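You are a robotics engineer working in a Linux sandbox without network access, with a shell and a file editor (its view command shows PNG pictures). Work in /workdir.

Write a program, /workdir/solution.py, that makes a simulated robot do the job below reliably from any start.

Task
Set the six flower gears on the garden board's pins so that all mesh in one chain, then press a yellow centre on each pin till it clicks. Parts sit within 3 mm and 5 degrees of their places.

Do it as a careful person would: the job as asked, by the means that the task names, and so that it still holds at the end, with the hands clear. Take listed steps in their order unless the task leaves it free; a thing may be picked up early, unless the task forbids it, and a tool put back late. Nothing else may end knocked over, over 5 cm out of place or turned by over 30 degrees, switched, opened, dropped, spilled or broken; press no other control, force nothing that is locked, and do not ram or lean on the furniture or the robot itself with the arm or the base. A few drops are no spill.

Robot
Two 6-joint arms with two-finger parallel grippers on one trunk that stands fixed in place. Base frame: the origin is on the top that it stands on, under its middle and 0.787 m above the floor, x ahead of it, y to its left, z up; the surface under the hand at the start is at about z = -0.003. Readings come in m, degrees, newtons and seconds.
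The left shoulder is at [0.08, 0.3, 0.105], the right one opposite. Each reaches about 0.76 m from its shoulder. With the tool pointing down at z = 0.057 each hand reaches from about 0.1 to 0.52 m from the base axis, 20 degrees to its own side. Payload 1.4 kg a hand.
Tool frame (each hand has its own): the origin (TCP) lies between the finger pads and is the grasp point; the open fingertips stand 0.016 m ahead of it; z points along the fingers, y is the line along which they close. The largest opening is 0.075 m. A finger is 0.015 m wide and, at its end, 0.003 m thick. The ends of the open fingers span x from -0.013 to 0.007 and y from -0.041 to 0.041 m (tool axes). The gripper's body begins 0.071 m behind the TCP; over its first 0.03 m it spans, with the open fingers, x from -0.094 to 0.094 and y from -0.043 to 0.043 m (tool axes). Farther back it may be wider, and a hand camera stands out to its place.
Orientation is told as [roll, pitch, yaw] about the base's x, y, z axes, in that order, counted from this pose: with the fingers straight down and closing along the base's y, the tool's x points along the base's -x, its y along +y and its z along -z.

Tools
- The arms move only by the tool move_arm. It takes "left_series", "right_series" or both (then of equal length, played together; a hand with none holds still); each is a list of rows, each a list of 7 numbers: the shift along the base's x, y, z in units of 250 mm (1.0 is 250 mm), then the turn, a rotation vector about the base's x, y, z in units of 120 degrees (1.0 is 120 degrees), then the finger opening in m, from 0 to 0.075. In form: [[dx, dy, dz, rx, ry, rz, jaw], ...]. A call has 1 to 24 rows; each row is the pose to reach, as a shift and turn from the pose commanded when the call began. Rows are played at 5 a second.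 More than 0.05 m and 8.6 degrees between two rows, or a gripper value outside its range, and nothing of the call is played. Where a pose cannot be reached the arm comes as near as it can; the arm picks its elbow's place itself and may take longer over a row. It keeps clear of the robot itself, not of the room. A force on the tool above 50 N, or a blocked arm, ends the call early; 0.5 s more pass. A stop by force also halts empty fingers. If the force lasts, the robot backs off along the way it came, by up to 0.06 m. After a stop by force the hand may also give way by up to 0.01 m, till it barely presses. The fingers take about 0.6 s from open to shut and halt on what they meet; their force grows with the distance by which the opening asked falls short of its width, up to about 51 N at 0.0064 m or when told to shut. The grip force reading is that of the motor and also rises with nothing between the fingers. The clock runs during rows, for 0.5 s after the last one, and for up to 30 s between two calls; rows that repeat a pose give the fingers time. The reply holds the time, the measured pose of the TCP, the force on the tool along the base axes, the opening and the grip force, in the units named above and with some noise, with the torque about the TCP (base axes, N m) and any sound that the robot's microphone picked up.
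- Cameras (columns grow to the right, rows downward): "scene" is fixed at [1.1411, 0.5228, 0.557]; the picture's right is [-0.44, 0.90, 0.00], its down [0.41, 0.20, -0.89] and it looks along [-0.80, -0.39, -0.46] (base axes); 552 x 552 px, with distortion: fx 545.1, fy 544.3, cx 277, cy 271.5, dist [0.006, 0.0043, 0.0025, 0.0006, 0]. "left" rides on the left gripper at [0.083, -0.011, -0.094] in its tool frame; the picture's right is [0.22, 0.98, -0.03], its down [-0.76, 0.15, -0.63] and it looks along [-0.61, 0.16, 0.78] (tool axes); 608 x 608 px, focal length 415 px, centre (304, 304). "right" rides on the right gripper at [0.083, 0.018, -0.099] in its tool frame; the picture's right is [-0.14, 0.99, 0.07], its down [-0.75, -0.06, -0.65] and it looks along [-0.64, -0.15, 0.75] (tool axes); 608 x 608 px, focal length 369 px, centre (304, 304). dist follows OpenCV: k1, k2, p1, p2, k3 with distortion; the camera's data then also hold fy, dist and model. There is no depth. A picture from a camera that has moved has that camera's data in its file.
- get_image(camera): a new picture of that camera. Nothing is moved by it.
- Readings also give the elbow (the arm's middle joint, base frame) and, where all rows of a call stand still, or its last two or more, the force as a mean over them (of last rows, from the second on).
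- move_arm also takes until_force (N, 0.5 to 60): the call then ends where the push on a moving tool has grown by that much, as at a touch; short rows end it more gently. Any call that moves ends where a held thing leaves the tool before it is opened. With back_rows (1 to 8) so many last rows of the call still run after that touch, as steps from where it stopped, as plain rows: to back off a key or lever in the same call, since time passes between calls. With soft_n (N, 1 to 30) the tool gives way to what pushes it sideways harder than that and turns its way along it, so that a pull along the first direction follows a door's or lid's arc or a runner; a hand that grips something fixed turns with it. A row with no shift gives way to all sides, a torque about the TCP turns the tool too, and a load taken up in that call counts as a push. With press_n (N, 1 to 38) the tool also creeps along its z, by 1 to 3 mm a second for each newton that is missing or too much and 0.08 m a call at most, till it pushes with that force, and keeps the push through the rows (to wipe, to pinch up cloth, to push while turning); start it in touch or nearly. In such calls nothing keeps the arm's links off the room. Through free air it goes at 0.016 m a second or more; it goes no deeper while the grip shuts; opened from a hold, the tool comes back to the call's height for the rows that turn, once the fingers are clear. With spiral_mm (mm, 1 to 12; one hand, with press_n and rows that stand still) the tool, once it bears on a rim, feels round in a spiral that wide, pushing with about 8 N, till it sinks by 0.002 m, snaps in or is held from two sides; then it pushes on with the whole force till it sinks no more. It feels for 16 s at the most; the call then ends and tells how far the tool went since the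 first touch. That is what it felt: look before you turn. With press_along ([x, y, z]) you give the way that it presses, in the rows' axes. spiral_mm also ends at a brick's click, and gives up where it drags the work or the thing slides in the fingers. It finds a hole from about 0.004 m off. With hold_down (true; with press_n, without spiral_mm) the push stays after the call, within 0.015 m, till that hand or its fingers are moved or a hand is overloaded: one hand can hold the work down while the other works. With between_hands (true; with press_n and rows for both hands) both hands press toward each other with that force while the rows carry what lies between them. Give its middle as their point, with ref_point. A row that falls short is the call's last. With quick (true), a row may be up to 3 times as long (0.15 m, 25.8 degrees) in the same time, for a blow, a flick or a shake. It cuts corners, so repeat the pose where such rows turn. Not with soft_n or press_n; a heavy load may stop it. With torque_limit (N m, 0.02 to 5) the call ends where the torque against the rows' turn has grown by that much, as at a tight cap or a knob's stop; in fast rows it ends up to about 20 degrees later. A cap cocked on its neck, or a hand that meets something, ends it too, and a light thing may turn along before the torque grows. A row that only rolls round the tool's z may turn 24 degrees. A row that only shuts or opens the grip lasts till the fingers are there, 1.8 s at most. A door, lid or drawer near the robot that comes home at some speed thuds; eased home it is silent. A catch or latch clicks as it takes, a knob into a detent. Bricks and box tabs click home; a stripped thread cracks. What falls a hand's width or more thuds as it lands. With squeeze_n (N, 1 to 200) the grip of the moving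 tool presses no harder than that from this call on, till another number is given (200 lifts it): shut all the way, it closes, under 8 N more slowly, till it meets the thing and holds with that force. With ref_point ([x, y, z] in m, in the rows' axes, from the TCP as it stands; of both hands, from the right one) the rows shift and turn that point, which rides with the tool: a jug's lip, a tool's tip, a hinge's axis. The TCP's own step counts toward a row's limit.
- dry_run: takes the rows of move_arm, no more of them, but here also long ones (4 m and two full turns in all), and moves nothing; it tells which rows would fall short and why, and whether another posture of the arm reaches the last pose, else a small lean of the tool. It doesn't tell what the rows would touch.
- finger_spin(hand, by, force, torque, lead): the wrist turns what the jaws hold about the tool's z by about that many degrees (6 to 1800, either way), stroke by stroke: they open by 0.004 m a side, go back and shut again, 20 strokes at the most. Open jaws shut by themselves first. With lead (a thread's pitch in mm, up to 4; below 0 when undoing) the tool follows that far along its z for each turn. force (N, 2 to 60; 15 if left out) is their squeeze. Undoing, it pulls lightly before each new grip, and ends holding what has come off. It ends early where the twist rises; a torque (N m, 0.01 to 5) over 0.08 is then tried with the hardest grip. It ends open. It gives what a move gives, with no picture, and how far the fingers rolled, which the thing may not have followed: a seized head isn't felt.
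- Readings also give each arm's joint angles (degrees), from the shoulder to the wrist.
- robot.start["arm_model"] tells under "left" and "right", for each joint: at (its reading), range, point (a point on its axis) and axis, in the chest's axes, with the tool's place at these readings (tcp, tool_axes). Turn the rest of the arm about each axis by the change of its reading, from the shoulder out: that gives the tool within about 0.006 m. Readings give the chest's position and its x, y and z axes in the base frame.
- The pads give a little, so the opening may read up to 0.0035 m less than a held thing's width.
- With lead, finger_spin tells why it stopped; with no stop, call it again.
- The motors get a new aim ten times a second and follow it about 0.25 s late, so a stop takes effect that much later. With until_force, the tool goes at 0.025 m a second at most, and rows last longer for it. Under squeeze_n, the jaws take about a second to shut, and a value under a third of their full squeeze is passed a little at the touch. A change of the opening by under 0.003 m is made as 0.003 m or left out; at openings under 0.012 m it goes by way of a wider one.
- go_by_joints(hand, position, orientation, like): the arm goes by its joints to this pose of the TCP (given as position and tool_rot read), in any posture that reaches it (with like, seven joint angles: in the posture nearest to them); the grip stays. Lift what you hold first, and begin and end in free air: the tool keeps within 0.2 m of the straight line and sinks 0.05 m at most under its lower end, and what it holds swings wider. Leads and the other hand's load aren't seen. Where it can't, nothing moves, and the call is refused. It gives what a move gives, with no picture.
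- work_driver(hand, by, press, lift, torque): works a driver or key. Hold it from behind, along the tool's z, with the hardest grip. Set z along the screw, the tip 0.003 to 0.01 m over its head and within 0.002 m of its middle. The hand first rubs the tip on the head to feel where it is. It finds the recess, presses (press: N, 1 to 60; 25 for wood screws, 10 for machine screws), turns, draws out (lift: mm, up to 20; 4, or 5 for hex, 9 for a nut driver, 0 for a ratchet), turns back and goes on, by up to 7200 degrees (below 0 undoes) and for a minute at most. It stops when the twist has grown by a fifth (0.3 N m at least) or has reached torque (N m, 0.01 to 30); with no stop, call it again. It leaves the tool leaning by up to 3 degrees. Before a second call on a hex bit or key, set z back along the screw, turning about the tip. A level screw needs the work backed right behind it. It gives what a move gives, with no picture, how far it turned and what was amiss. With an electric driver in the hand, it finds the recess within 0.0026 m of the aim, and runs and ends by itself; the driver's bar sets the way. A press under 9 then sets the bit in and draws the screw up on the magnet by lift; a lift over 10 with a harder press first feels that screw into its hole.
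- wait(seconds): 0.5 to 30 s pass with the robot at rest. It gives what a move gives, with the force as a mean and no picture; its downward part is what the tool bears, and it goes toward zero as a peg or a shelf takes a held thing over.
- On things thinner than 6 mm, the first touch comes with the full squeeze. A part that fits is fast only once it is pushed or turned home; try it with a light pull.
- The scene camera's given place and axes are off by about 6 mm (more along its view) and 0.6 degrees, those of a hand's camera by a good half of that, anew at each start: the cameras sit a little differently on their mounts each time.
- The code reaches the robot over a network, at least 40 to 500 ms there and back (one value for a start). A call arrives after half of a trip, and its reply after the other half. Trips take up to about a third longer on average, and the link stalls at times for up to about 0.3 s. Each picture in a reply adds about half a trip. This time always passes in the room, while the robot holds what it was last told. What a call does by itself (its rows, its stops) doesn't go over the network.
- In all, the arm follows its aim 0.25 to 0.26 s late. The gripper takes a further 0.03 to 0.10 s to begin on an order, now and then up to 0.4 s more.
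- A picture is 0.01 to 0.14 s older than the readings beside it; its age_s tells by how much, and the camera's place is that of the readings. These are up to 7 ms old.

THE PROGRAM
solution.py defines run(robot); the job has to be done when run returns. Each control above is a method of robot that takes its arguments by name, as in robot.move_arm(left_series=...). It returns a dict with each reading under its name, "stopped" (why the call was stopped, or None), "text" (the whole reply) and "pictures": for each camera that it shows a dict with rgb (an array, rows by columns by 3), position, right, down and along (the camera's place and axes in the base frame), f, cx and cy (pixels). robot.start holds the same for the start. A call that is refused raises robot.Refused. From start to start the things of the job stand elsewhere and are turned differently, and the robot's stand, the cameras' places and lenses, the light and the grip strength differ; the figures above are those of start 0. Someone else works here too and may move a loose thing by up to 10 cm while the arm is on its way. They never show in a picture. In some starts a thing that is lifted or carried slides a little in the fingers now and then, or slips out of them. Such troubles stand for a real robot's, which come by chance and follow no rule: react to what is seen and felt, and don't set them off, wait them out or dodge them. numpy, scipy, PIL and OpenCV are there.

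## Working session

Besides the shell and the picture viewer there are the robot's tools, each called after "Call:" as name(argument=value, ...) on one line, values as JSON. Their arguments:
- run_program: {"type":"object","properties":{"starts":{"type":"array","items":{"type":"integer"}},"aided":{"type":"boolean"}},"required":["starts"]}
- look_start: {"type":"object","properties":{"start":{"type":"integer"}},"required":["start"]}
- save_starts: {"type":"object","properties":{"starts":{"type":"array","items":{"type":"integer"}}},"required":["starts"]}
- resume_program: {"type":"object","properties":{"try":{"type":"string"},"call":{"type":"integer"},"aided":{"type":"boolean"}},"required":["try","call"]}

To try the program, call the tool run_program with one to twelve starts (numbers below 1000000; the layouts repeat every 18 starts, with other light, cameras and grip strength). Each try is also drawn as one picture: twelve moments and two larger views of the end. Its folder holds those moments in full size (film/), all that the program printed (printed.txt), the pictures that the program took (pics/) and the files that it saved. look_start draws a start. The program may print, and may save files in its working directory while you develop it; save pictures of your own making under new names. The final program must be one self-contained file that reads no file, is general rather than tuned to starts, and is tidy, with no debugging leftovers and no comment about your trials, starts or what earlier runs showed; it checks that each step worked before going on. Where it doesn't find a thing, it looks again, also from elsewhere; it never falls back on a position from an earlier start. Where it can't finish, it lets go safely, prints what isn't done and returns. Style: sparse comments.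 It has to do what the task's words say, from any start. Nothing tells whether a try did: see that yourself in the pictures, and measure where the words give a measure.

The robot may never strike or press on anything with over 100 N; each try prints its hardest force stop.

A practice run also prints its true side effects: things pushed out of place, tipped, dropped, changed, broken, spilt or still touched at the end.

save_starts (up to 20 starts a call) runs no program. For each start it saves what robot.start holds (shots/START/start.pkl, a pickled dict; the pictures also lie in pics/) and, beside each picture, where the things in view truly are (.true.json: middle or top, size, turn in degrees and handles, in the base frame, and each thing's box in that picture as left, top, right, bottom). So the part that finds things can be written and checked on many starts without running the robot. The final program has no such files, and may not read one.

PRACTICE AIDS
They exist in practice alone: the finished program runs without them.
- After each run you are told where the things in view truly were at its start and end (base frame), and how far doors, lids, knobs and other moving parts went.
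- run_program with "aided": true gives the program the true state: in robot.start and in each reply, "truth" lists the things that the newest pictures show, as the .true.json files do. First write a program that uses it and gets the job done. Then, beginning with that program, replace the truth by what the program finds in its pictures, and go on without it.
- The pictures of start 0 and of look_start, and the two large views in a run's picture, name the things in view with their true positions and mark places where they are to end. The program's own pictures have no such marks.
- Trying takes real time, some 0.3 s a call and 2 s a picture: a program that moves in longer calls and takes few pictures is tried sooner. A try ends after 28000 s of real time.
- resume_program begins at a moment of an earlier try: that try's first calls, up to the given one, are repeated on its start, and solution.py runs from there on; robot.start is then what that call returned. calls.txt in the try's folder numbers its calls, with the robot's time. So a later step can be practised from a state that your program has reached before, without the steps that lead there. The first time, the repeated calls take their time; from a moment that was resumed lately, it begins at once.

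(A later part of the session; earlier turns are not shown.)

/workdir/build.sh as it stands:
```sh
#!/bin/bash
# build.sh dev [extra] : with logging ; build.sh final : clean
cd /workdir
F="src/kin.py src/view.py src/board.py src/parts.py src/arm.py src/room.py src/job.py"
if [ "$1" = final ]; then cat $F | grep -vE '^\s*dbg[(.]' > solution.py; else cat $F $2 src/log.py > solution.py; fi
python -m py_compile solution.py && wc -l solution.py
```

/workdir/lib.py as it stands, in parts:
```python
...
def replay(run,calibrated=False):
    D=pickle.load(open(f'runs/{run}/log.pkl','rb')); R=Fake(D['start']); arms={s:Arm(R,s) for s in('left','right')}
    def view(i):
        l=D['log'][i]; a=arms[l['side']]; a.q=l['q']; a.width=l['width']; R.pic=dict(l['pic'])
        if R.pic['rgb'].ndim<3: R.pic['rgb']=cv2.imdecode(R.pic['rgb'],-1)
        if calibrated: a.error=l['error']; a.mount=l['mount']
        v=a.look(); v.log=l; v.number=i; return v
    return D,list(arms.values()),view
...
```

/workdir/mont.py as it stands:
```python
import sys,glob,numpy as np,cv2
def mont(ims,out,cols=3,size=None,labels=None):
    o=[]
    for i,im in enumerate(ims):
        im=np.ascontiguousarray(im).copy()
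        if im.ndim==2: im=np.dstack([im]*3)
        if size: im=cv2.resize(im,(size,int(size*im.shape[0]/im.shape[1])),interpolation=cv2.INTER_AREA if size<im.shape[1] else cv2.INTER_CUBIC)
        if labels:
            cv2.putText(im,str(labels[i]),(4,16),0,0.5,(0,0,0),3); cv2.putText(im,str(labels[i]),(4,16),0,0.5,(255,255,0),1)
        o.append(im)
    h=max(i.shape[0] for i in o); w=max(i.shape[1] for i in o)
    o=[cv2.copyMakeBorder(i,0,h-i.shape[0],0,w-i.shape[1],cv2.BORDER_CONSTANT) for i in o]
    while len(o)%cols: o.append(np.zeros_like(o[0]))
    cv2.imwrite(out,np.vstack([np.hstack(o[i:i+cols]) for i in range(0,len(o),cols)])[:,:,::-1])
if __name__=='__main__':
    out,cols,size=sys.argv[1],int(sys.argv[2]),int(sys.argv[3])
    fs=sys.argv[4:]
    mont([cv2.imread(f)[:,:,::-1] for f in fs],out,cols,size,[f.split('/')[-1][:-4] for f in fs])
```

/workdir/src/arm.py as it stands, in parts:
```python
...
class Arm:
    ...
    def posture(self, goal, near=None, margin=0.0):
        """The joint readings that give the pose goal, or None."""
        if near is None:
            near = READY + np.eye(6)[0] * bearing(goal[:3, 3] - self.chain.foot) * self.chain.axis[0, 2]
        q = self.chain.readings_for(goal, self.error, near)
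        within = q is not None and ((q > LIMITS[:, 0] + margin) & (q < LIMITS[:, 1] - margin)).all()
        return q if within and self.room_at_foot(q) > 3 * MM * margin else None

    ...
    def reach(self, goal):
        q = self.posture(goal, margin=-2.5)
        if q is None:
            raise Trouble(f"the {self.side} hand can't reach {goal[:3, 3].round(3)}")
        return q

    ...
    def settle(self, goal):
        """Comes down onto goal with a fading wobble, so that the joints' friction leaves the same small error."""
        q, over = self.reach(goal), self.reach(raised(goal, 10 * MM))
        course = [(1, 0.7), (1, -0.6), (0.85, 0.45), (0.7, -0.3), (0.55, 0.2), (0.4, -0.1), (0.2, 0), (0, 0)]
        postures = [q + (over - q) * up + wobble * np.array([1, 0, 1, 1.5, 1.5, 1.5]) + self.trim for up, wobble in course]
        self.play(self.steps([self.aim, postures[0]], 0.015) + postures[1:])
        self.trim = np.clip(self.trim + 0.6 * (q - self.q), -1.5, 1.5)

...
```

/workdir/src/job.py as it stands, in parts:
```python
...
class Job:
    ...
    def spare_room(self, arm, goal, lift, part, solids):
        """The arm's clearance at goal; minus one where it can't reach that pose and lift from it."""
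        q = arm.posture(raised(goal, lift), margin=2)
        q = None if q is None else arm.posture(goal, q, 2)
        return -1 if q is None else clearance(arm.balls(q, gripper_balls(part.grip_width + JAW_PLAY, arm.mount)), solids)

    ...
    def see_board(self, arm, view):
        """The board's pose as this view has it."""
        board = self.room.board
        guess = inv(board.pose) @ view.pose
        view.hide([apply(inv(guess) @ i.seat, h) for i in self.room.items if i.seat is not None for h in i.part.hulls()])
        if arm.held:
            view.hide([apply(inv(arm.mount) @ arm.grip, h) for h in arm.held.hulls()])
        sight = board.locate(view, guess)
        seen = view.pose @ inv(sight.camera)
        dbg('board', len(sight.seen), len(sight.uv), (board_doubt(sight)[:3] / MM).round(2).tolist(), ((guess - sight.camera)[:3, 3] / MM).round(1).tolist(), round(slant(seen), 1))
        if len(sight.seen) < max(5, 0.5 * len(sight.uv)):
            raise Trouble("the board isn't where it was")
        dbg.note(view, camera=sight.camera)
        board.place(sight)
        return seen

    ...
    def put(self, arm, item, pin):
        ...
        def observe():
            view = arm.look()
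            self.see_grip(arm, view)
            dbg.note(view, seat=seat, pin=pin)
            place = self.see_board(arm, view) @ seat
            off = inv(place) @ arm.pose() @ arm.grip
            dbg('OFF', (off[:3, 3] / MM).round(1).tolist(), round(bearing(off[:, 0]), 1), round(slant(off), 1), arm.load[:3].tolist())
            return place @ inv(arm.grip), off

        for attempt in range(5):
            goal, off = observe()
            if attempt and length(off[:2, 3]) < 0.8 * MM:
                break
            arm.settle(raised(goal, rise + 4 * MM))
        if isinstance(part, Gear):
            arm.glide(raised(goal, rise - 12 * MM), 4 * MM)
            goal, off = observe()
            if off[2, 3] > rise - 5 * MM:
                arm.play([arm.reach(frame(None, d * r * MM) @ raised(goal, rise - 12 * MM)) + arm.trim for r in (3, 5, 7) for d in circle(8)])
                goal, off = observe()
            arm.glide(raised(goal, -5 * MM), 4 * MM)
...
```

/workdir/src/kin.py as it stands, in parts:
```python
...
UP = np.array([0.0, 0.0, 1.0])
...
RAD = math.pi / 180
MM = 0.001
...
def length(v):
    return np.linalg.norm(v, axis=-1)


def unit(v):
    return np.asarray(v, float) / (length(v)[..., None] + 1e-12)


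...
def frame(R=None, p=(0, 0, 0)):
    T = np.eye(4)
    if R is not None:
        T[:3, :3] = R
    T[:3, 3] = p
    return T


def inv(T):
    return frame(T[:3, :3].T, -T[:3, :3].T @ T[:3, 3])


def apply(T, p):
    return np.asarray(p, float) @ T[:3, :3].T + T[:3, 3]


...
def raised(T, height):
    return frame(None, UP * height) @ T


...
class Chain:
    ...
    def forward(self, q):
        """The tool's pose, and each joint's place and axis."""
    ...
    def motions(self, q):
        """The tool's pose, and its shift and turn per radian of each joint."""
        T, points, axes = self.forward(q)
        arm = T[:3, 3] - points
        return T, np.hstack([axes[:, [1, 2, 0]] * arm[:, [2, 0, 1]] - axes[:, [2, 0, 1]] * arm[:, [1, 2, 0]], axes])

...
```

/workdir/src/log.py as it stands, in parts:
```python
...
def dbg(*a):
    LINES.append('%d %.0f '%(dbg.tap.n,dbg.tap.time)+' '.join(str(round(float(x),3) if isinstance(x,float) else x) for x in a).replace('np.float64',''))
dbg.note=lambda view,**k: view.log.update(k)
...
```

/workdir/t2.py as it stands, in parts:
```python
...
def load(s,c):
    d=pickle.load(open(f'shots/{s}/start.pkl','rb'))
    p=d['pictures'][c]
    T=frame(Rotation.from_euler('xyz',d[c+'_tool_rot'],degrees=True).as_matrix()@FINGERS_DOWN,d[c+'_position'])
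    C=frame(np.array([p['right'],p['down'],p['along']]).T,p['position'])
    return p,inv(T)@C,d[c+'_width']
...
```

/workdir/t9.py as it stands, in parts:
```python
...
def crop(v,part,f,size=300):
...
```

View /workdir/v/a.png

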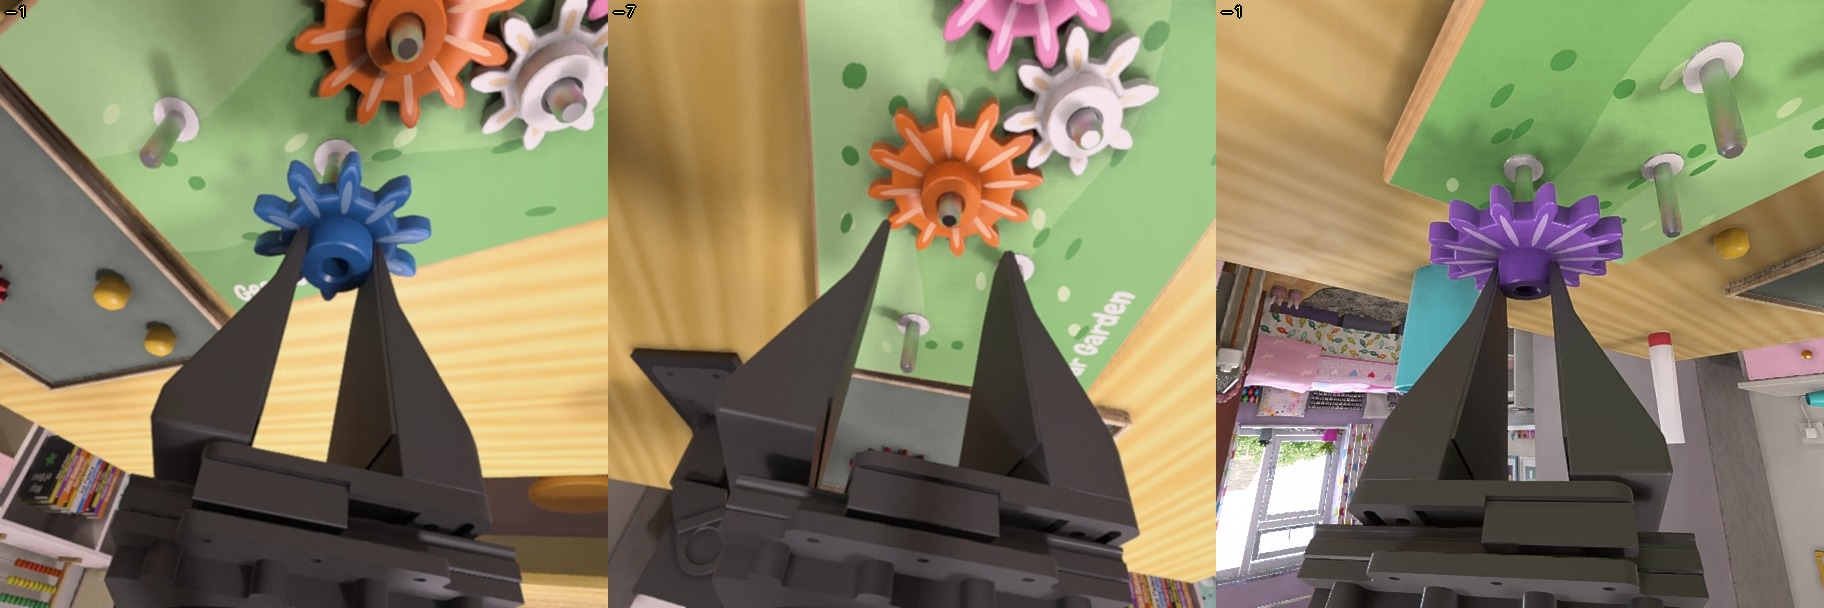

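```bash
cd /workdir && cat > t27.py <<'E'
from lib import *
for r in sys.argv[1:]:
    D,arms,view=replay(r); A={a.side:a for a in arms}; X=[];Y=[]
    for i,m in enumerate(D['moves']):
        T,J=A[m['side']].chain.motions(m['q']); tau=J@m['load']; d=m['aim']-m['q']; X.append(d*RAD);Y.append(tau)
        if ('pick' in m['tag'] or 'put' in m['tag']) and (m['side']=='right'): print(m['side'][0],m['tag'].split('/',1)[1][:14].ljust(14),m['rows'],d,(-d*RAD@J)[:3]*1000,tau)
    X=np.array(X);Y=np.array(Y)
    print([np.polyfit(X[:,j],Y[:,j],1).round(2).tolist() for j in range(6)],[np.corrcoef(X[:,j],Y[:,j])[0,1].round(2) for j in range(6)])
E
python t27.py 015_start0 015_start4 | sed 's/np.float64//g'
```

```text
r go/travel      9 [ 0.75 -0.86  0.61  0.15  0.69  0.73] [ 2.31 -0.05  0.72] [-0.08 -0.13 -0.38 -0.21  0.06 -0.  ]
r pick/settle    9 [ 0.16 -0.    0.16 -0.25  0.11 -0.11] [-0.17 -0.18  0.56] [ 0.11 -0.19 -0.59 -0.28 -0.04  0.03]
r pick/glide     4 [ 0.15  0.44  0.35 -0.69  0.03 -0.17] [-0.25 -0.37  2.43] [-0.12 -0.15 -0.21 -0.01  0.12 -0.02]
r pick/set_jaw   2 [ 0.02  0.54  0.18 -0.6  -0.13 -0.01] [-0.64 -0.57  2.03] [ 0.04 -0.05 -0.04  0.05 -0.06  0.05]
r pick/glide     4 [-0.27 -0.04 -0.8   0.37 -0.22 -0.2 ] [-2.42 -0.1  -3.9 ] [ 0.07  0.3   0.54  0.07 -0.1  -0.  ]
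r go/travel      22 [ 0.39  0.94 -1.27  0.51 -0.2  -0.28] [ 1.11 -4.21  2.39] [-0.55 -0.08 -0.12 -0.11  0.18 -0.04]
r put/settle     8 [ 0.1   0.37 -1.45  0.81  0.03  0.08] [-0.31 -1.33 -3.57] [-0.32 -0.06 -0.26 -0.32  0.09  0.03]
r put/settle     8 [ 0.08  0.06 -1.29  0.58  0.14  0.05] [-1.   -1.08 -5.81] [-0.14  0.21  0.07 -0.05  0.05  0.01]
r put/settle     8 [ 0.06  0.7  -2.19  1.11 -0.04 -0.05] [-0.91 -1.35 -4.14] [ 0.09  0.66  0.44  0.16 -0.02  0.03]
[[-11.44, -0.01], [-1.89, 0.03], [-5.57, -0.07], [-2.44, -0.03], [2.62, -0.0], [-0.54, 0.01]] [(-0.33), (-0.07), (-0.23), (-0.1), (0.16), (-0.08)]
r go/travel      8 [-0.71  0.39  0.26 -0.35  0.07 -0.99] [0.89 3.97 2.8 ] [ 0.19 -0.19 -0.05  0.17 -0.15  0.02]
r pick/settle    9 [-0.08  0.28  0.34 -0.35  0.13  0.19] [0.75 0.43 2.58] [-0.04 -0.25 -0.3   0.01  0.03 -0.  ]
r pick/glide     4 [-0.18  0.21  0.31 -0.3   0.15 -0.04] [1.13 1.01 2.15] [-0.05 -0.09 -0.05  0.08  0.02 -0.04]
r pick/set_jaw   2 [-0.23  0.28  0.26 -0.15 -0.    0.01] [1.43 0.72 2.15] [-0.06 -0.23 -0.06  0.21 -0.01 -0.  ]
r pick/glide     5 [-0.07 -0.32 -0.65  0.35 -0.04 -0.11] [-2.4   0.77 -3.87] [-0.12  0.08 -0.11 -0.17  0.1   0.01]
r go/travel      27 [-0.06  0.02  0.49 -0.5  -0.06 -0.51] [-0.69  0.11  2.27] [ 0.05 -0.33 -0.4  -0.21 -0.05  0.04]
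r put/settle     8 [-0.09 -0.3  -0.37  0.16 -0.11 -0.11] [-0.84 -0.54 -3.71] [-0.15  0.1  -0.22 -0.32  0.03  0.03]
r put/settle     8 [ 0.08 -0.67  0.32 -0.34  0.01  0.04] [ 0.25 -0.64 -3.31] [ 0.13  0.17  0.06 -0.04 -0.01 -0.02]
r put/glide      4 [-0.04 -0.85  0.55 -0.45 -0.05  0.02] [-0.24 -0.08 -3.71] [ 0.33 -0.3  -0.57 -0.43 -0.14  0.04]
r put/glide      6 [-0.05 -0.3   0.7  -0.74 -0.06  0.03] [-0.31 -0.15  0.95] [-0.35 -1.79 -1.62 -0.58  0.1   0.03]
r put/set_jaw    2 [-0.13 -0.15  0.28 -0.39 -0.17  0.05] [-0.71 -0.24  0.15] [ 0.05 -0.78 -0.92 -0.48 -0.06  0.03]
r put/glide      8 [-0.15  0.42 -0.47  0.43 -0.22 -0.  ] [-0.32  0.35  0.86] [-0.13 -0.08  0.26  0.35  0.01  0.03]
r go/travel      11 [ 0.35 -0.56  0.44 -0.58  0.18  1.02] [-0.33 -1.41  0.57] [-0.02 -0.13 -0.27 -0.04 -0.02 -0.02]
r pick/settle    9 [-0.32  0.56  0.25 -0.39 -0.17 -0.26] [-0.07  0.64  2.46] [ 0.05 -0.13 -0.53 -0.34 -0.08  0.03]
r pick/glide     4 [-0.02  0.87  0.1  -0.35 -0.05 -0.14] [0.32 0.13 2.66] [ 0.08 -0.02  0.02  0.07 -0.1   0.03]
r pick/set_jaw   2 [ 0.12  0.61  0.12 -0.46 -0.08 -0.01] [-0.17 -0.67  2.06] [-0.07  0.02  0.29  0.3   0.07 -0.04]
r pick/glide     5 [-0.07  0.08 -0.54  0.07 -0.01  0.04] [-2.46 -0.79 -1.98] [-0.06 -0.23 -0.51 -0.26  0.    0.01]
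r go/travel      20 [ 0.21  0.81 -0.32 -0.12  0.13 -0.18] [-0.23 -2.12  3.88] [ 0.22  0.21  0.11 -0.02 -0.1  -0.02]
r put/settle     8 [-0.    0.6  -0.14 -0.04  0.04  0.06] [-0.38 -0.41  3.36] [ 0.29  0.14  0.32  0.24 -0.14  0.02]
r put/glide      5 [-0.03  1.07 -0.81  0.71  0.09 -0.07] [-0.51  0.19  3.44] [-0.06 -0.27 -0.27 -0.08  0.06 -0.04]
r put/glide      7 [ 0.02  0.55  0.71 -0.72  0.43  0.19] [-0.23  1.48  6.56] [ 0.16 -0.11 -0.31 -0.22 -0.06 -0.04]
r put/set_jaw    2 [ 0.01  0.62  0.49 -0.5   0.35  0.18] [-0.12  1.29  6.06] [-0.04 -0.1  -0.05  0.02  0.   -0.02]
r put/glide      8 [ 0.21 -0.56 -0.8   0.44  0.35  0.3 ] [-0.48 -1.78 -7.25] [-0.13  0.12  0.06 -0.04  0.03 -0.02]
[[-1.43, 0.0], [-4.02, -0.03], [-16.56, -0.04], [9.0, 0.01], [0.24, 0.0], [-1.03, 0.0]] [(-0.04), (-0.11), (-0.43), (0.27), (0.01), (-0.2)]
```

```bash
cd /workdir && cat > t28.py <<'E'
from lib import *
for r in sys.argv[1:]:
    D,arms,view=replay(r); A={a.side:a for a in arms}; E=[]
    for i,l in enumerate(D['log']):
        a=A[l['side']]; P=a.chain.forward(l['q'])[0]@a.told_mount; E.append((np.array(l['pic']['position'])-P[:3,3])*1000)
    E=np.array(E); print(E.std(0),np.abs(E).max(0)); print(E[32:,2].round(1))
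    for side in A:
      print(side,' '.join('%s%.1f'%(m['tag'].split('/')[-1][:3],((A[side].chain.forward(m['q'])[0]-A[side].chain.forward(m['aim'])[0])[2,3]*1000)) for m in D['moves'] if m['side']==side))
E
python t28.py 013_start4 015_start4; sed -n '105,122p' runs/015_start4/calls.txt | cut -c1-200; cat src/probe3.py
```

```text
[0.24 0.26 0.19] [0.95 0.66 0.73]
[ 0.3  0.   0.1  0.3  0.   0.3 -0.1  0.2 -0.1  0.1  0.1  0.4 -0.  -0.1 -0.  -0.4  0.2  0.2  0.1  0.2 -0.1]
left sur-7.0 tra0.1 tra-1.4 tra-1.4 tra-0.7 tra-1.3 tra-1.3 tra0.4 tra0.2 tra1.6 tra0.4 tra0.5 tra-2.5 tra0.8 tra3.0 tra-0.7 tra2.9 tra3.9 set6.2 gli5.9 set5.8 gli0.7 tra-3.4 set-1.7 set-0.2 gli1.9 gli4.0 set3.9 gli-4.5 tra-0.1
right sur-3.8 tra-0.2 tra-0.5 tra-3.1 tra-5.1 tra-2.2 tra-2.6 tra-2.7 tra-2.0 tra0.2 tra2.3 tra-3.2 tra-1.0 tra-5.4 tra0.9 tra-1.8 tra-1.6 tra-2.9 tra2.4 set3.4 gli2.7 set2.4 gli-4.2 tra2.4 set1.8 set-1.0 gli-3.7 gli3.8 set3.4 gli-1.2 tra1.0 set0.0
[0.26 0.32 0.21] [1.25 1.37 0.78]
[-0.8 -0.  -0.1 -0.2 -0.4  0.3 -0.1  0.1  0.1  0.  -0.1 -0.1 -0.1 -0.3 -0.6  0.2 -0.1  0.2  0.4  0.1 -0.4  0.1  0.1  0.1 -0.1  0.4  0.2  0.2  0.   0.   0.1 -0.2 -0.1
 -0.1  0.   0.2 -0.2 -0.3 -0.2  0.2 -0.2 -0.  -0.4 -0.4 -0.1  0. ]
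left sur-7.0 tra0.1 tra-1.4 tra-1.1 tra1.2 tra-0.9 tra-1.1 tra0.8 tra-0.5 tra1.9 tra-0.3 tra0.9 tra0.1 tra0.7 tra3.9 tra-0.2 tra1.8 tra4.6 set4.5 gli5.0 set3.2 gli-3.3 tra-4.2 set-2.6 set-0.8 gli1.4 gli4.7 set3.8 gli-6.0 tra0.1 tra6.0 set3.7 gli4.2 set4.2 gli-4.3 tra6.8 set5.4 gli2.2 gli7.9 set7.6 gli-3.0 tra1.7 set3.6 gli4.1 set4.2 gli-3.8 tra2.6
right sur-3.8 tra-0.2 tra0.1 tra-3.7 tra-3.1 tra-2.2 tra-1.8 tra-3.5 tra-1.9 tra0.5 tra3.1 tra-4.7 tra-3.0 tra-6.6 tra1.9 tra-3.6 tra-1.8 tra-2.1 tra2.8 set2.6 gli2.1 set2.1 gli-3.9 tra2.3 set-3.7 set-3.3 gli-3.7 gli0.9 set0.1 gli0.9 tra0.6 set2.5 gli2.7 set2.1 gli-2.0 tra3.9 set3.4 gli3.4 gli6.5 set6.0 gli-7.3 tra0.9
105 194.8 s get_image
106 200.6 s move_arm
107 202.0 s move_arm
108 202.2 s get_image
109 204.8 s move_arm
110 205.1 s get_image
111 207.7 s move_arm
112 207.9 s get_image
113 209.7 s move_arm
114 210.0 s get_image
115 212.2 s move_arm
116 212.4 s get_image
117 214.0 s move_arm
118 216.4 s move_arm
119 216.6 s get_image
120 219.9 s move_arm
121 220.2 s get_image
122 223.0 s move_arm
def run(robot):
    A=Arm(robot,'left'); ch=A.chain
    C=A.T.copy(); log=[]
    rng=np.random.default_rng(1)
    def play(poses,tag,**kw):
        nonlocal C
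        rows=[[*map(float,(P[:3,3]-C[:3,3])/0.25),*map(float,rotvec(P[:3,:3]@C[:3,:3].T)/RAD/120),0.075] for P in poses]
        r=A.note(robot.move_arm(left_series=rows,**kw)); C=poses[-1]
        log.append(dict(tag=tag,C=C,T=A.T.copy(),q=A.q.copy(),f=A.force.copy(),t=r['time'],stopped=r['stopped']))
    for rr,lean in((0.35,12),(0.52,28)):
        q0=ch.solve(C); q=ch.solve(frame(tool_axes(0,lean),[0.06+rr,0.3,0.115]))
        play([ch.forward(q0+(q-q0)*k/8)[0] for k in range(1,9)],'go')
        for amp in (0.15,):
            seq=np.r_[np.arange(1,9),np.arange(7,-9,-1),np.arange(-7,1)]*amp
            for s in seq:
                play([ch.forward(q+s*np.array([1,1,1,2,2,2]))[0]],'ramp')
        for k in range(3):
            r=A.note(robot.wait(seconds=1)); log.append(dict(tag='wait',C=C,T=A.T.copy(),q=A.q.copy(),f=A.force.copy(),t=r['time'],stopped=None))
        for k in range(30):
            play([ch.forward(q+rng.uniform(-1,1,6)*np.array([1,1,1,2,2,2])*0.7)[0]],'rand')
        for k in range(12):
            g=q+rng.uniform(-1,1,6)*np.array([1,1,1,2,2,2])*0.5
            play([ch.forward(g+a*np.array([1,1,1,2,2,2]))[0] for a in (0.8,-0.7,0.6,-0.5,0.4,-0.3,0.2,-0.1,0)],'dither')
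    pickle.dump(dict(start=robot.start,log=log),open('log.pkl','wb'))
```

```bash
cd /workdir && python - <<'E'
s=open('src/arm.py').read()
s=s.replace("q, over = self.reach(goal), self.reach(raised(goal, 10 * MM))","q, over = self.reach(goal), self.reach(raised(goal, 8 * MM))")
open('src/arm.py','w').write(s)
s=open('src/job.py').read()
s=s.replace("q = arm.posture(raised(goal, lift), margin=2)","q = arm.posture(frame(None, UP * lift + 7 * MM * unit(goal[:3, 3] - arm.chain.foot)) @ goal, margin=2)")
s=s.replace("max(5, 0.5 * len(sight.uv))","max(2, 0.5 * len(sight.uv))")
s=s.replace('''        for attempt in range(5):
            goal, off = observe()
            if attempt and length(off[:2, 3]) < 0.8 * MM:
                break''','''        for attempt in range(4):
            goal, off = observe()
            if attempt and length(off[:2, 3]) < 1.5 * MM or attempt == 3:
                break''')
open('src/job.py','w').write(s)
E
./build.sh dev
```

```text
1578 solution.py
```

Call:
run_program(starts=[0,4], aided=true)

```text
start 0: the program ran to its end; ended at 409 s after 273 calls; force stops 0; side effects: none; picture: runs/016_start0/film.png
truly, at the start (base frame, m): garden board middle [0.441, 0.056, 0.025], turned -7.0 degrees; red flower gear middle [0.512, 0.434, 0.018], turned -70.0 degrees; blue flower gear middle [0.408, -0.177, 0.016], turned 124.0 degrees; orange flower gear middle [0.366, -0.317, 0.012], turned -30.0 degrees; white flower gear middle [0.534, 0.325, 0.012], turned 171.0 degrees; pink flower gear middle [0.426, 0.392, 0.012], turned -128.0 degrees; purple flower gear middle [0.26, -0.286, 0.012], turned 81.0 degrees; flower centre middle [0.474, 0.529, 0.005], turned -89.0 degrees; flower centre middle [0.552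, 0.186, 0.005], turned 139.0 degrees; flower centre middle [0.489, 0.334, 0.01], turned 9.0 degrees; flower centre middle [0.328, -0.185, 0.01], turned -51.0 degrees; flower centre middle [0.283, -0.151, 0.01], turned 174.0 degrees; flower centre middle [0.255, -0.207, 0.01], turned -47.0 degrees; activity tray middle [0.32, -0.252, 0.002], turned -104.0 degrees; activity tray middle [0.486, 0.375, 0.002], turned -86.0 degrees; sequins tin middle [0.262, 0.574, 0.054], turned -4.0 degrees
truly, at the end (base frame, m): garden board middle [0.444, 0.054, 0.025], turned -7.0 degrees; red flower gear middle [0.356, 0.093, 0.038], turned 165.0 degrees; blue flower gear middle [0.398, 0.049, 0.032], turned 137.0 degrees; orange flower gear middle [0.44, 0.079, 0.032], turned 55.0 degrees; white flower gear middle [0.468, 0.042, 0.032], turned 171.0 degrees; pink flower gear middle [0.508, 0.063, 0.032], turned -176.0 degrees; purple flower gear middle [0.536, 0.012, 0.032], turned 146.0 degrees; flower centre middle [0.474, 0.529, 0.005], turned -89.0 degrees; flower centre middle [0.552, 0.186, 0.005], turned 139.0 degrees; flower centre middle [0.536, 0.011, 0.052], turned -27.0 degrees; flower centre middle [0.328, -0.185, 0.01], turned -51.0 degrees; flower centre middle [0.498, 0.156, 0.005], turned 173.0 degrees; rinsing beaker middle [0.709, 0.033, 0.045], turned 65.0 degrees; activity tray middle [0.486, 0.375, 0.002], turned -86.0 degrees; activity tray middle [0.32, -0.251, 0.002], turned -104.0 degrees; folded pyjama top middle [0.685, 0.181, -0.177]
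.work()
    ~~~~~~~~^^
  File "solution.py", line 1534, in work
    self.put(self.pick(item, pin), item, pin)
    ~~~~~~~~^^^^^^^^^^^^^^^^^^^^^^^^^^^^^^^^^
  File "solution.py", line 1516, in put
    off = inv(self.see_board(arm, view) @ seat) @ view.pose @ match.pose
                                                              ^^^^^^^^^^
AttributeError: 'NoneType' object has no attribute 'pose'

start 4: the program ran to its end; ended at 359 s after 218 calls; force stops 0; side effects: garden centre is still touched; picture: runs/016_start4/film.png
truly, at the start (base frame, m): garden board middle [0.296, -0.028, 0.021], turned 79.0 degrees; red flower gear middle [0.21, -0.362, 0.014], turned -153.0 degrees; blue flower gear middle [0.3, 0.234, 0.007], turned -119.0 degrees; orange flower gear middle [0.353, 0.348, 0.007], turned 150.0 degrees; white flower gear middle [0.208, -0.228, 0.007], turned 89.0 degrees; pink flower gear middle [0.305, -0.332, 0.007], turned -149.0 degrees; purple flower gear middle [0.462, 0.315, 0.007], turned -99.0 degrees; flower centre middle [0.229, -0.473, 0.0], turned -124.0 degrees; flower centre middle [0.297, -0.271, 0.005], turned -64.0 degrees; flower centre middle [0.351, -0.289, 0.005], turned 101.0 degrees; flower centre middle [0.403, 0.264, 0.005], turned 36.0 degrees; flower centre middle [0.36, 0.191, 0.005], turned 150.0 degrees; flower centre middle [0.448, 0.185, 0.005], turned 138.0 degrees; activity tray middle [0.4, 0.28, -0.002], turned 76.0 degrees; activity tray middle [0.255, -0.329, -0.002], turned 77.0 degrees; model tower middle [0.643, 0.426, 0.077], turned -131.0 degrees
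truly, at the end (base frame, m): garden board middle [0.296, -0.028, 0.021], turned 79.0 degrees; red flower gear middle [0.245, -0.124, 0.033], turned -144.0 degrees; blue flower gear middle [0.298, -0.08, 0.027], turned 172.0 degrees; orange flower gear middle [0.268, -0.031, 0.027], turned 34.0 degrees; white flower gear middle [0.311, -0.001, 0.027], turned -168.0 degrees; pink flower gear middle [0.291, 0.044, 0.027], turned -74.0 degrees; purple flower gear middle [0.351, 0.072, 0.027], turned -143.0 degrees; flower centre middle [0.229, -0.473, 0.0], turned -124.0 degrees; flower centre middle [0.344, 0.073, 0.057], turned -16.0 degrees; flower centre middle [0.351, -0.29, 0.005], turned 101.0 degrees; flower centre middle [0.403, 0.264, 0.005], turned 36.0 degrees; flower centre middle [0.36, 0.191, 0.005], turned 150.0 degrees; flower centre middle [0.448, 0.185, 0.005], turned 138.0 degrees; activity tray middle [0.4, 0.28, -0.002], turned 76.0 degrees; seeds tin middle [0.573, 0.054, 0.049], turned -154.0 degrees; purple pyjama top middle [0.363, 0.657, -0.006], its own corners (two of the hem, then the upper outer ends) [[0.57, 0.417, -0.006], [0.66, 0.77, -0.005], [0.307, 0.954, -0.005], [0.173, 0.422, -0.005]], the middle of its top edge [0.146, 0.712, -0.006], 100% lying open
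 ~~~~~~~~~~^^^^^^^^^^^^^^^^^^^^^^^^^^^^^
  File "solution.py", line 1046, in settle
    q, over = self.reach(goal), self.reach(raised(goal, 8 * MM))
                                ~~~~~~~~~~^^^^^^^^^^^^^^^^^^^^^^
  File "solution.py", line 948, in reach
    raise Trouble(f"the {self.side} hand can't reach {goal[:3, 3].round(3)}")
<run_path>.Trouble: the right hand can't reach [0.345 0.073 0.083]
```

```bash
cd /workdir && grep -E '^[0-9]+ [0-9]+ (plan|OFF|SEATED)' runs/016_start0/dbg.txt | sed '/yellow/,$d' | cut -d' ' -f3- | cut -c1-200; echo; grep -E '^[0-9]+ [0-9]+ ' runs/016_start0/dbg.txt | sed -n '/yellow/,$p' | cut -c1-200| cut -d' ' -f3-; grep -E '^[0-9]+ [0-9]+ ' runs/016_start4/dbg.txt | sed -n '/yellow/,$p' | cut -c1-200| cut -d' ' -f3-; python - <<'E'
from lib import *
D=pickle.load(open('runs/016_start0/log.pkl','rb')); base=set(D['moves'][0]['reply'])
for m in D['moves']:
    ex=set(m['reply'])-base
    if ex: print(m['call'],{k:m['reply'][k] for k in ex})
E
```

```text
plan purple gear ('right', 35, -30, 14, 45)
OFF [-1.9, -2.5, 46.0] 0.1 0.6 [-1.3, -1.9, -1.7]
OFF [-1.2, 2.8, 36.3] 0.0 0.2 [-2.1, -0.6, -0.9]
OFF [-0.5, -0.8, 37.4] 0.3 0.2 [1.3, 0.3, 1.3]
OFF [0.3, -0.4, 19.6] 0.4 0.3 [1.0, 0.7, 1.6]
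OFF [1.2, -0.6, -0.2] 0.4 0.3 [-0.2, -0.2, 0.1]
SEATED 42 0.7 [1.5, -1.1, -0.9] 0.5 0.0
plan pink gear ('left', 20, 0, 12, 30)
OFF [-1.0, 0.4, 42.1] 0.7 0.5 [-2.2, -0.5, -0.9]
OFF [0.2, -0.1, 27.5] -0.3 0.5 [0.5, -1.6, 0.1]
OFF [0.3, -0.1, 12.0] -0.2 0.2 [3.0, -1.8, 0.6]
OFF [0.6, -0.0, -0.4] -0.3 0.3 [1.4, -1.2, 4.1]
SEATED 52 0.82 [1.1, 0.1, -1.1] -0.2 0.1
plan white gear ('left', 20, 0, 11, 39)
OFF [-0.2, 0.8, 45.0] -3.9 0.8 [1.7, -1.1, 0.6]
OFF [-2.1, -0.1, 31.1] -0.3 0.5 [0.5, 0.1, 1.1]
OFF [-0.5, -0.7, 34.8] 0.1 0.3 [0.3, 0.4, 0.0]
OFF [0.9, 0.3, 16.4] 0.1 0.6 [2.7, -1.1, 0.1]
OFF [1.3, 0.2, -0.5] -0.1 0.7 [0.5, 1.5, 4.7]
SEATED 63 0.79 [1.2, 0.6, -1.8] -7.5 0.3
plan orange gear ('right', 30, 0, 13, 44)
OFF [-3.9, -0.9, 44.6] 1.4 0.5 [0.6, 0.5, 0.8]
OFF [0.5, 0.4, 25.1] -0.2 0.8 [3.2, 2.6, 1.0]
OFF [0.5, 0.4, 15.3] -0.2 1.0 [1.1, 2.4, -0.4]
OFF [1.2, -0.1, -0.3] -0.1 0.1 [1.3, -0.2, 3.4]
SEATED 73 0.75 [1.6, -0.1, -0.8] -0.1 0.0
plan blue gear ('right', 15, 0, 16, 25)
OFF [-1.8, 0.3, 38.0] 0.2 0.9 [2.0, 1.8, 0.6]
OFF [0.4, 1.7, 29.8] 0.2 0.2 [2.5, 2.0, 1.8]
OFF [-0.6, -0.7, 34.6] 0.2 0.6 [1.2, 2.2, 0.4]
OFF [0.7, -0.3, 16.0] 0.1 0.1 [0.6, 0.1, -0.6]
OFF [0.6, -0.2, -0.6] 0.2 0.4 [2.0, 1.5, 3.9]
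SEATED 84 0.86 [1.1, -0.4, -1.6] -1.2 0.4
plan red gear ('left', 10, 75, 12, 31)
OFF [-0.5, -2.5, 41.2] 0.7 0.7 [1.2, -0.7, -1.2]
OFF [-0.7, -0.1, 29.4] 3.1 2.1 [1.2, -0.5, -0.1]
OFF [-0.4, -0.1, 19.7] 0.8 0.7 [-1.6, 0.6, -0.3]
OFF [-0.4, 0.5, -0.3] 0.6 0.7 [-0.6, 0.4, 1.8]
SEATED 94 0.85 [-0.3, 0.5, -0.6] 0.5 0.1

plan yellow centre ('left', 30, 0, 9, 39)
plan yellow centre ('left', 30, 0, 9, 39)
see 95 ((1.0), [0.9, 0.6, 1.2], (5.5), 0.0)
see 96 ((0.92), [-0.2, -0.2, 0.1], (5.6), 0.0)
down [0.1, -0.8, 1.4]
see 97 ((0.92), [0.8, -0.7, -0.1], (5.5), 0.0)
width 18.6 19.591
grip 98 ((0.93), [-0.0, 0.4, -0.1], (0.13), 0.0)
grip 99 ((0.9), [-0.2, -0.0, 0.4], (0.13), 0.0)
grip 100 ((0.83), [-1.1, 0.2, 2.0], (0.32), 0.0)
board 4 4 [0.1, 0.28, 0.29] [-0.9, -0.9, 0.3] 0.1
OFF [1.3, -0.7, 25.8] 0.2 0.4 [-2.3, 1.2, -0.7]
grip 101 ((0.87), [-0.7, 0.0, 1.1], (0.33), 0.0)
board 4 4 [0.1, 0.3, 0.27] [-0.2, -0.8, 0.2] 0.2
OFF [-0.3, -0.6, 10.4] -0.1 0.5 [1.0, -0.8, 0.2]
press 0 False
grip 102 ((0.9), [-0.3, -0.1, 0.4], (0.26), 0.0)
board 4 4 [0.1, 0.29, 0.25] [0.3, -0.2, 0.5] 0.2
OFF [5.3, 0.5, 0.2] -0.0 0.9 [1.7, -1.1, 1.3]
press 10 False
grip 103 ((0.87), [-0.1, 0.0, 0.0], (0.27), 0.0)
board 4 4 [0.1, 0.3, 0.25] [-0.2, -0.2, 0.2] 0.2
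OFF [6.1, 0.6, 0.2] -0.0 1.4 [1.4, 0.5, 5.6]
press 20 False
grip 104 ((0.87), [-0.4, 0.1, 0.5], (0.39), 0.0)
board 4 4 [0.1, 0.31, 0.25] [-0.2, -0.2, -0.1] 0.2
OFF [6.8, 0.9, 0.0] -0.0 2.3 [-0.2, 0.2, 6.2]
press 30 False
grip 105 ((0.9), [0.1, -0.0, -0.2], (0.35), 0.0)
board 4 4 [0.1, 0.3, 0.25] [0.2, 0.0, -0.6] 0.2
OFF [6.6, 0.9, 0.1] -0.0 2.8 [-2.9, 1.0, 11.0]
press 45 False
grip 106 ((0.87), [-0.3, 0.1, 0.5], (0.41), 0.0)
board 3 3 [0.14, 0.48, 0.48] [-0.3, -0.2, -0.9] 0.3
OFF [7.2, 1.0, -0.2] -0.0 3.7 [-3.7, 2.0, 13.5]
press 60 False
grip 107 ((0.74), [0.4, -0.0, -0.6], (0.4), 0.0)
board 3 3 [0.15, 0.5, 0.51] [-3.5, 2.3, -1.4] 0.2
OFF [6.7, 1.0, 0.2] 0.1 5.1 [-5.5, 3.9, 14.4]
board 4 4 [0.11, 0.31, 0.27] [-1.2, -1.1, 0.6] 0.2
SEATED 108 0.95 [1.4, 0.0, 2.4] -0.2 0.2
plan yellow centre ('left', 25, 0, 7, 40)
plan yellow centre ('left', 25, 0, 7, 40)
see 109 ((1.0), [1.4, -0.4, 5.7], (7.9), 0.0)
see 110 ((1.0), [0.8, 0.2, -0.8], (7.1), 0.0)
down [-2.4, 2.6, -1.1]
see 111 ((0.9), [-0.2, 0.2, -0.8], (6.3), 0.0)
width 18.2 19.591
grip 112 ((0.95), [-1.3, -1.0, 0.2], (0.06), 0.0)
grip 113 ((0.95), [-0.7, 0.1, 1.1], (0.16), 0.0)
grip 114 ((0.89), [-1.0, -0.2, 1.6], (-0.05), 0.0)
board 5 5 [0.14, 0.09, 0.2] [0.0, -1.1, 0.5] 0.2
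OFF [0.2, -1.0, 15.2] 0.2 1.0 [1.2, -1.0, 0.2]
grip 115 ((0.85), [-0.6, 0.3, 0.8], (0.23), 0.0)
board 4 4 [0.29, 0.1, 0.3] [0.3, 0.6, 0.6] 0.1
OFF [1.4, -1.5, 9.3] -0.2 0.4 [2.3, -0.7, 0.9]
grip 116 ((0.85), [-0.3, -0.1, 0.4], (0.16), 0.0)
board 4 4 [0.3, 0.1, 0.3] [0.1, 0.2, 0.4] 0.1
OFF [1.0, -0.4, 9.2] 0.1 0.5 [1.3, -0.2, 0.3]
press 0 False
grip 117 ((0.9), [-0.0, 0.2, 0.1], (0.33), 0.0)
board 4 4 [0.28, 0.1, 0.27] [0.4, 0.0, 0.7] 0.1
OFF [2.6, -4.8, 3.3] 0.0 1.2 [1.5, -1.4, 0.4]
press 10 False
grip 118 ((0.9), [-0.1, 0.0, 0.1], (0.36), 0.0)
board 4 4 [0.28, 0.1, 0.26] [-0.6, -0.8, 0.4] 0.1
OFF [2.8, -5.4, -0.2] 0.0 1.7 [0.8, -0.7, 4.0]
press 20 False
grip 119 ((0.85), [-0.3, 0.0, 0.4], (0.38), 0.0)
board 4 4 [0.28, 0.1, 0.25] [0.1, 0.1, 0.4] 0.2
OFF [3.1, -6.1, -0.4] 0.0 2.7 [0.4, -0.4, 6.6]
press 30 False
grip 120 ((0.8), [-0.3, -0.0, 0.5], (0.35), 0.0)
board 4 4 [0.28, 0.1, 0.25] [-0.0, 0.5, 0.1] 0.2
OFF [3.2, -6.6, -0.8] 0.0 3.0 [-1.7, 0.4, 9.4]
press 45 False
grip 121 ((0.86), [-0.1, 0.1, 0.1], (0.48), 0.0)
board 4 4 [0.29, 0.09, 0.25] [-0.5, -0.3, -0.5] 0.3
OFF [3.4, -6.7, -0.9] 0.0 3.8 [-3.0, 2.9, 14.1]
press 60 False
grip 122 ((0.86), [-0.5, 0.1, 0.8], (0.6), 0.0)
board 4 4 [0.29, 0.09, 0.24] [-0.5, 0.1, -1.2] 0.3
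OFF [3.8, -7.5, -1.4] 0.1 4.8 [-5.9, 3.7, 16.9]
board 6 6 [0.09, 0.08, 0.15] [-0.8, -0.3, 0.1] 0.2
Traceback (most recent call last):
cpu 52.534 pictures 124
plan yellow centre ('right', 5, 0, 6, 14)
plan yellow centre ('right', 5, 0, 6, 14)
see 91 ((0.98), [-3.2, -2.0, 4.4], (6.3), 0.0)
see 92 ((0.98), [1.2, 0.2, -2.5], (3.8), 0.0)
down [0.4, 0.0, 0.5]
see 93 ((0.82), [-1.4, -0.4, 2.5], (6.4), 0.0)
width 20.5 22.19
grip 94 ((1.0), [-0.9, 0.4, 1.3], (-0.35), 0.0)
grip 95 ((1.0), [-0.3, 0.1, 0.3], (-0.24), 0.0)
grip 96 ((0.76), [-0.9, -0.5, 1.2], (-0.72), 0.0)
board 5 5 [0.09, 0.21, 0.29] [8.2, -7.7, -1.1] 0.4
OFF [-13.1, 2.6, 22.2] -0.6 0.3 [-2.3, -2.2, -1.1]
grip 97 ((0.76), [0.9, 0.2, -1.0], (-0.54), 0.0)
board 5 5 [0.07, 0.19, 0.29] [0.9, -5.5, -0.3] 0.8
OFF [-2.7, 5.6, 10.9] 0.1 0.4 [1.2, 2.9, 2.9]
Traceback (most recent call last):
cpu 34.685 pictures 98
2 {"right joints allow a turn about the tool's z of": [120.0, -120.0]}
3 {"right joints allow a turn about the tool's z of": [120.0, -120.0]}
32 {"right joints allow a turn about the tool's z of": [0.0, -240.0]}
34 {"right joints allow a turn about the tool's z of": [0.0, -240.0]}
36 {"right joints allow a turn about the tool's z of": [0.0, -240.0]}
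38 {"right joints allow a turn about the tool's z of": [0.0, -240.0]}
40 {"right joints allow a turn about the tool's z of": [0.0, -250.0]}
42 {"right joints allow a turn about the tool's z of": [0.0, -240.0]}
44 {"right joints allow a turn about the tool's z of": [0.0, -240.0]}
47 {"right joints allow a turn about the tool's z of": [30.0, -10.0]}
49 {"right joints allow a turn about the tool's z of": [30.0, -10.0]}
51 {"right joints allow a turn about the tool's z of": [30.0, -10.0]}
53 {"right joints allow a turn about the tool's z of": [30.0, -10.0]}
55 {"right joints allow a turn about the tool's z of": [30.0, -10.0]}
57 {"right joints allow a turn about the tool's z of": [20.0, -10.0]}
59 {"right joints allow a turn about the tool's z of": [50.0, -40.0]}
61 {"right joints allow a turn about the tool's z of": [40.0, -200.0]}
63 {"right joints allow a turn about the tool's z of": [10.0, -230.0]}
65 {"right joints allow a turn about the tool's z of": [120.0, -120.0]}
75 {"right joints allow a turn about the tool's z of": [80.0, -20.0]}
77 {"right joints allow a turn about the tool's z of": [80.0, -20.0]}
79 {"right joints allow a turn about the tool's z of": [90.0, -20.0]}
81 {'right_mean force': [-0.67, 0.22, 1.62], "right joints allow a turn about the tool's z of": [90.0, -20.0], 'left_mean force': [-0.15, -0.26, -0.34]}
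83 {"right joints allow a turn about the tool's z of": [90.0, -20.0]}
85 {"right joints allow a turn about the tool's z of": [120.0, -110.0]}
87 {"right joints allow a turn about the tool's z of": [120.0, -110.0]}
89 {"right joints allow a turn about the tool's z of": [120.0, -110.0]}
91 {"right joints allow a turn about the tool's z of": [120.0, -110.0]}
93 {"right joints allow a turn about the tool's z of": [120.0, -110.0]}
95 {'right_mean force': [-0.24, -0.17, 0.66], "right joints allow a turn about the tool's z of": [120.0, -110.0], 'left_mean force': [-0.1, 0.22, -0.23]}
96 {"right joints allow a turn about the tool's z of": [120.0, -110.0]}
98 {"right joints allow a turn about the tool's z of": [120.0, -120.0]}
105 {'right_mean force': [0.73, -0.09, 1.05], 'left_mean force': [0.1, -0.24, 0.89]}
117 {'right_mean force': [0.83, -0.18, 0.87], 'left_mean force': [0.65, -0.37, 1.43]}
126 {'right_mean force': [1.07, 0.0, 0.7], 'left_mean force': [0.16, 0.15, 0.38]}
140 {'right_mean force': [1.07, 0.29, 0.51], 'left_mean force': [0.94, -0.63, 1.08]}
144 {"right joints allow a turn about the tool's z of": [130.0, -120.0]}
146 {"right joints allow a turn about the tool's z of": [130.0, -120.0]}
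148 {"right joints allow a turn about the tool's z of": [120.0, -120.0]}
150 {'right_mean force': [0.28, -0.2, 0.68], "right joints allow a turn about the tool's z of": [120.0, -120.0], 'left_mean force': [0.9, 0.0, 0.76]}
152 {"right joints allow a turn about the tool's z of": [130.0, -120.0]}
155 {'right_mean force': [0.45, 0.15, 0.21], "right joints allow a turn about the tool's z of": [160.0, -80.0], 'left_mean force': [0.65, 0.05, 0.87]}
157 {"right joints allow a turn about the tool's z of": [160.0, -80.0]}
159 {"right joints allow a turn about the tool's z of": [160.0, -80.0]}
161 {"right joints allow a turn about the tool's z of": [160.0, -80.0]}
163 {'right_mean force': [2.07, 1.13, 2.05], "right joints allow a turn about the tool's z of": [160.0, -80.0], 'left_mean force': [0.76, 0.21, 0.98]}
164 {"right joints allow a turn about the tool's z of": [160.0, -80.0]}
166 {"right joints allow a turn about the tool's z of": [130.0, -110.0]}
168 {"right joints allow a turn about the tool's z of": [130.0, -120.0]}
170 {"right joints allow a turn about the tool's z of": [120.0, -120.0]}
172 {'right_mean force': [-0.97, -0.19, 0.0], "right joints allow a turn about the tool's z of": [120.0, -120.0], 'left_mean force': [0.99, 0.16, 0.74]}
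174 {"right joints allow a turn about the tool's z of": [120.0, -120.0]}
176 {"right joints allow a turn about the tool's z of": [110.0, -130.0]}
178 {"right joints allow a turn about the tool's z of": [110.0, -130.0]}
180 {"right joints allow a turn about the tool's z of": [110.0, -130.0]}
182 {"right joints allow a turn about the tool's z of": [110.0, -130.0]}
184 {"right joints allow a turn about the tool's z of": [110.0, -130.0]}
186 {'right_mean force': [1.56, 1.21, 1.2], "right joints allow a turn about the tool's z of": [110.0, -130.0], 'left_mean force': [0.75, -0.14, 0.82]}
187 {"right joints allow a turn about the tool's z of": [110.0, -130.0]}
189 {"right joints allow a turn about the tool's z of": [120.0, -120.0]}
196 {'right_mean force': [0.81, 0.09, 1.19], 'left_mean force': [-1.05, -0.17, 0.41]}
201 {'right_mean force': [0.71, -0.02, 0.69], 'left_mean force': [0.64, -0.62, 0.08]}
209 {'right_mean force': [0.82, -0.03, 0.83], 'left_mean force': [-0.43, 0.6, 0.77]}
218 {'right_mean force': [0.6, 0.08, 1.04], 'left_mean force': [-0.53, -0.06, 0.33]}
226 {'right_mean force': [0.85, -0.18, 0.95], 'left_mean force': [1.78, -0.9, 1.86]}
228 {'right_mean force': [0.89, 0.06, 0.9], 'left_mean force': [1.22, 0.06, 6.0]}
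230 {'right_mean force': [0.51, 0.08, 0.41], 'left_mean force': [0.3, 0.24, 6.49]}
232 {'right_mean force': [0.72, -0.13, 1.04], 'left_mean force': [-1.87, 1.56, 10.49]}
234 {'right_mean force': [0.55, 0.07, 1.11], 'left_mean force': [-3.91, 2.72, 13.79]}
236 {'right_mean force': [0.48, -0.12, 1.01], 'left_mean force': [-5.66, 3.89, 14.97]}
239 {'right_mean force': [0.8, 0.29, 0.97], 'left_mean force': [-1.65, 1.04, -0.72]}
248 {'right_mean force': [0.86, -0.19, 0.68], 'left_mean force': [-0.73, 1.11, 0.07]}
258 {'right_mean force': [0.61, 0.19, 0.99], 'left_mean force': [2.0, -1.02, 0.39]}
260 {'right_mean force': [0.98, -0.23, 1.09], 'left_mean force': [1.43, -0.71, 3.46]}
262 {'right_mean force': [0.77, 0.23, 0.61], 'left_mean force': [0.02, -0.55, 6.57]}
264 {'right_mean force': [0.91, 0.15, 1.05], 'left_mean force': [-1.09, 0.66, 9.55]}
266 {'right_mean force': [0.91, 0.06, 0.89], 'left_mean force': [-3.16, 2.28, 14.28]}
268 {'right_mean force': [1.06, -0.41, 1.02], 'left_mean force': [-5.52, 3.03, 16.88]}
271 {'right_mean force': [0.9, -0.07, 0.88], 'left_mean force': [-1.65, 1.05, -0.41]}
```

```bash
cd /workdir && cat > crop.py <<'E'
from lib import *
# crop.py run i j k ... : crops round the fingertips
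ims=[];names=[]
for a in sys.argv[1:]:
    if '_' in a: D=pickle.load(open(f'runs/{a}/log.pkl','rb'))
    else:
        l=D['log'][int(a)]; im=cv2.imdecode(l['pic']['rgb'],-1); p=apply(inv(l['mount']),[0,0,0.025]); u,v=(l['pic']['f']*p[:2]/p[2]+304).astype(int)
        ims.append(cv2.resize(im[v-100:v+70,u-85:u+85],None,fx=2,fy=2,interpolation=cv2.INTER_CUBIC)); names.append(a)
mont(ims,'v/a.png',min(len(ims),4),None,names)
E
python crop.py 016_start0 100 101 102 107 108 116 117 123 016_start4 93 95 96 97
```

```text
(no output)
```

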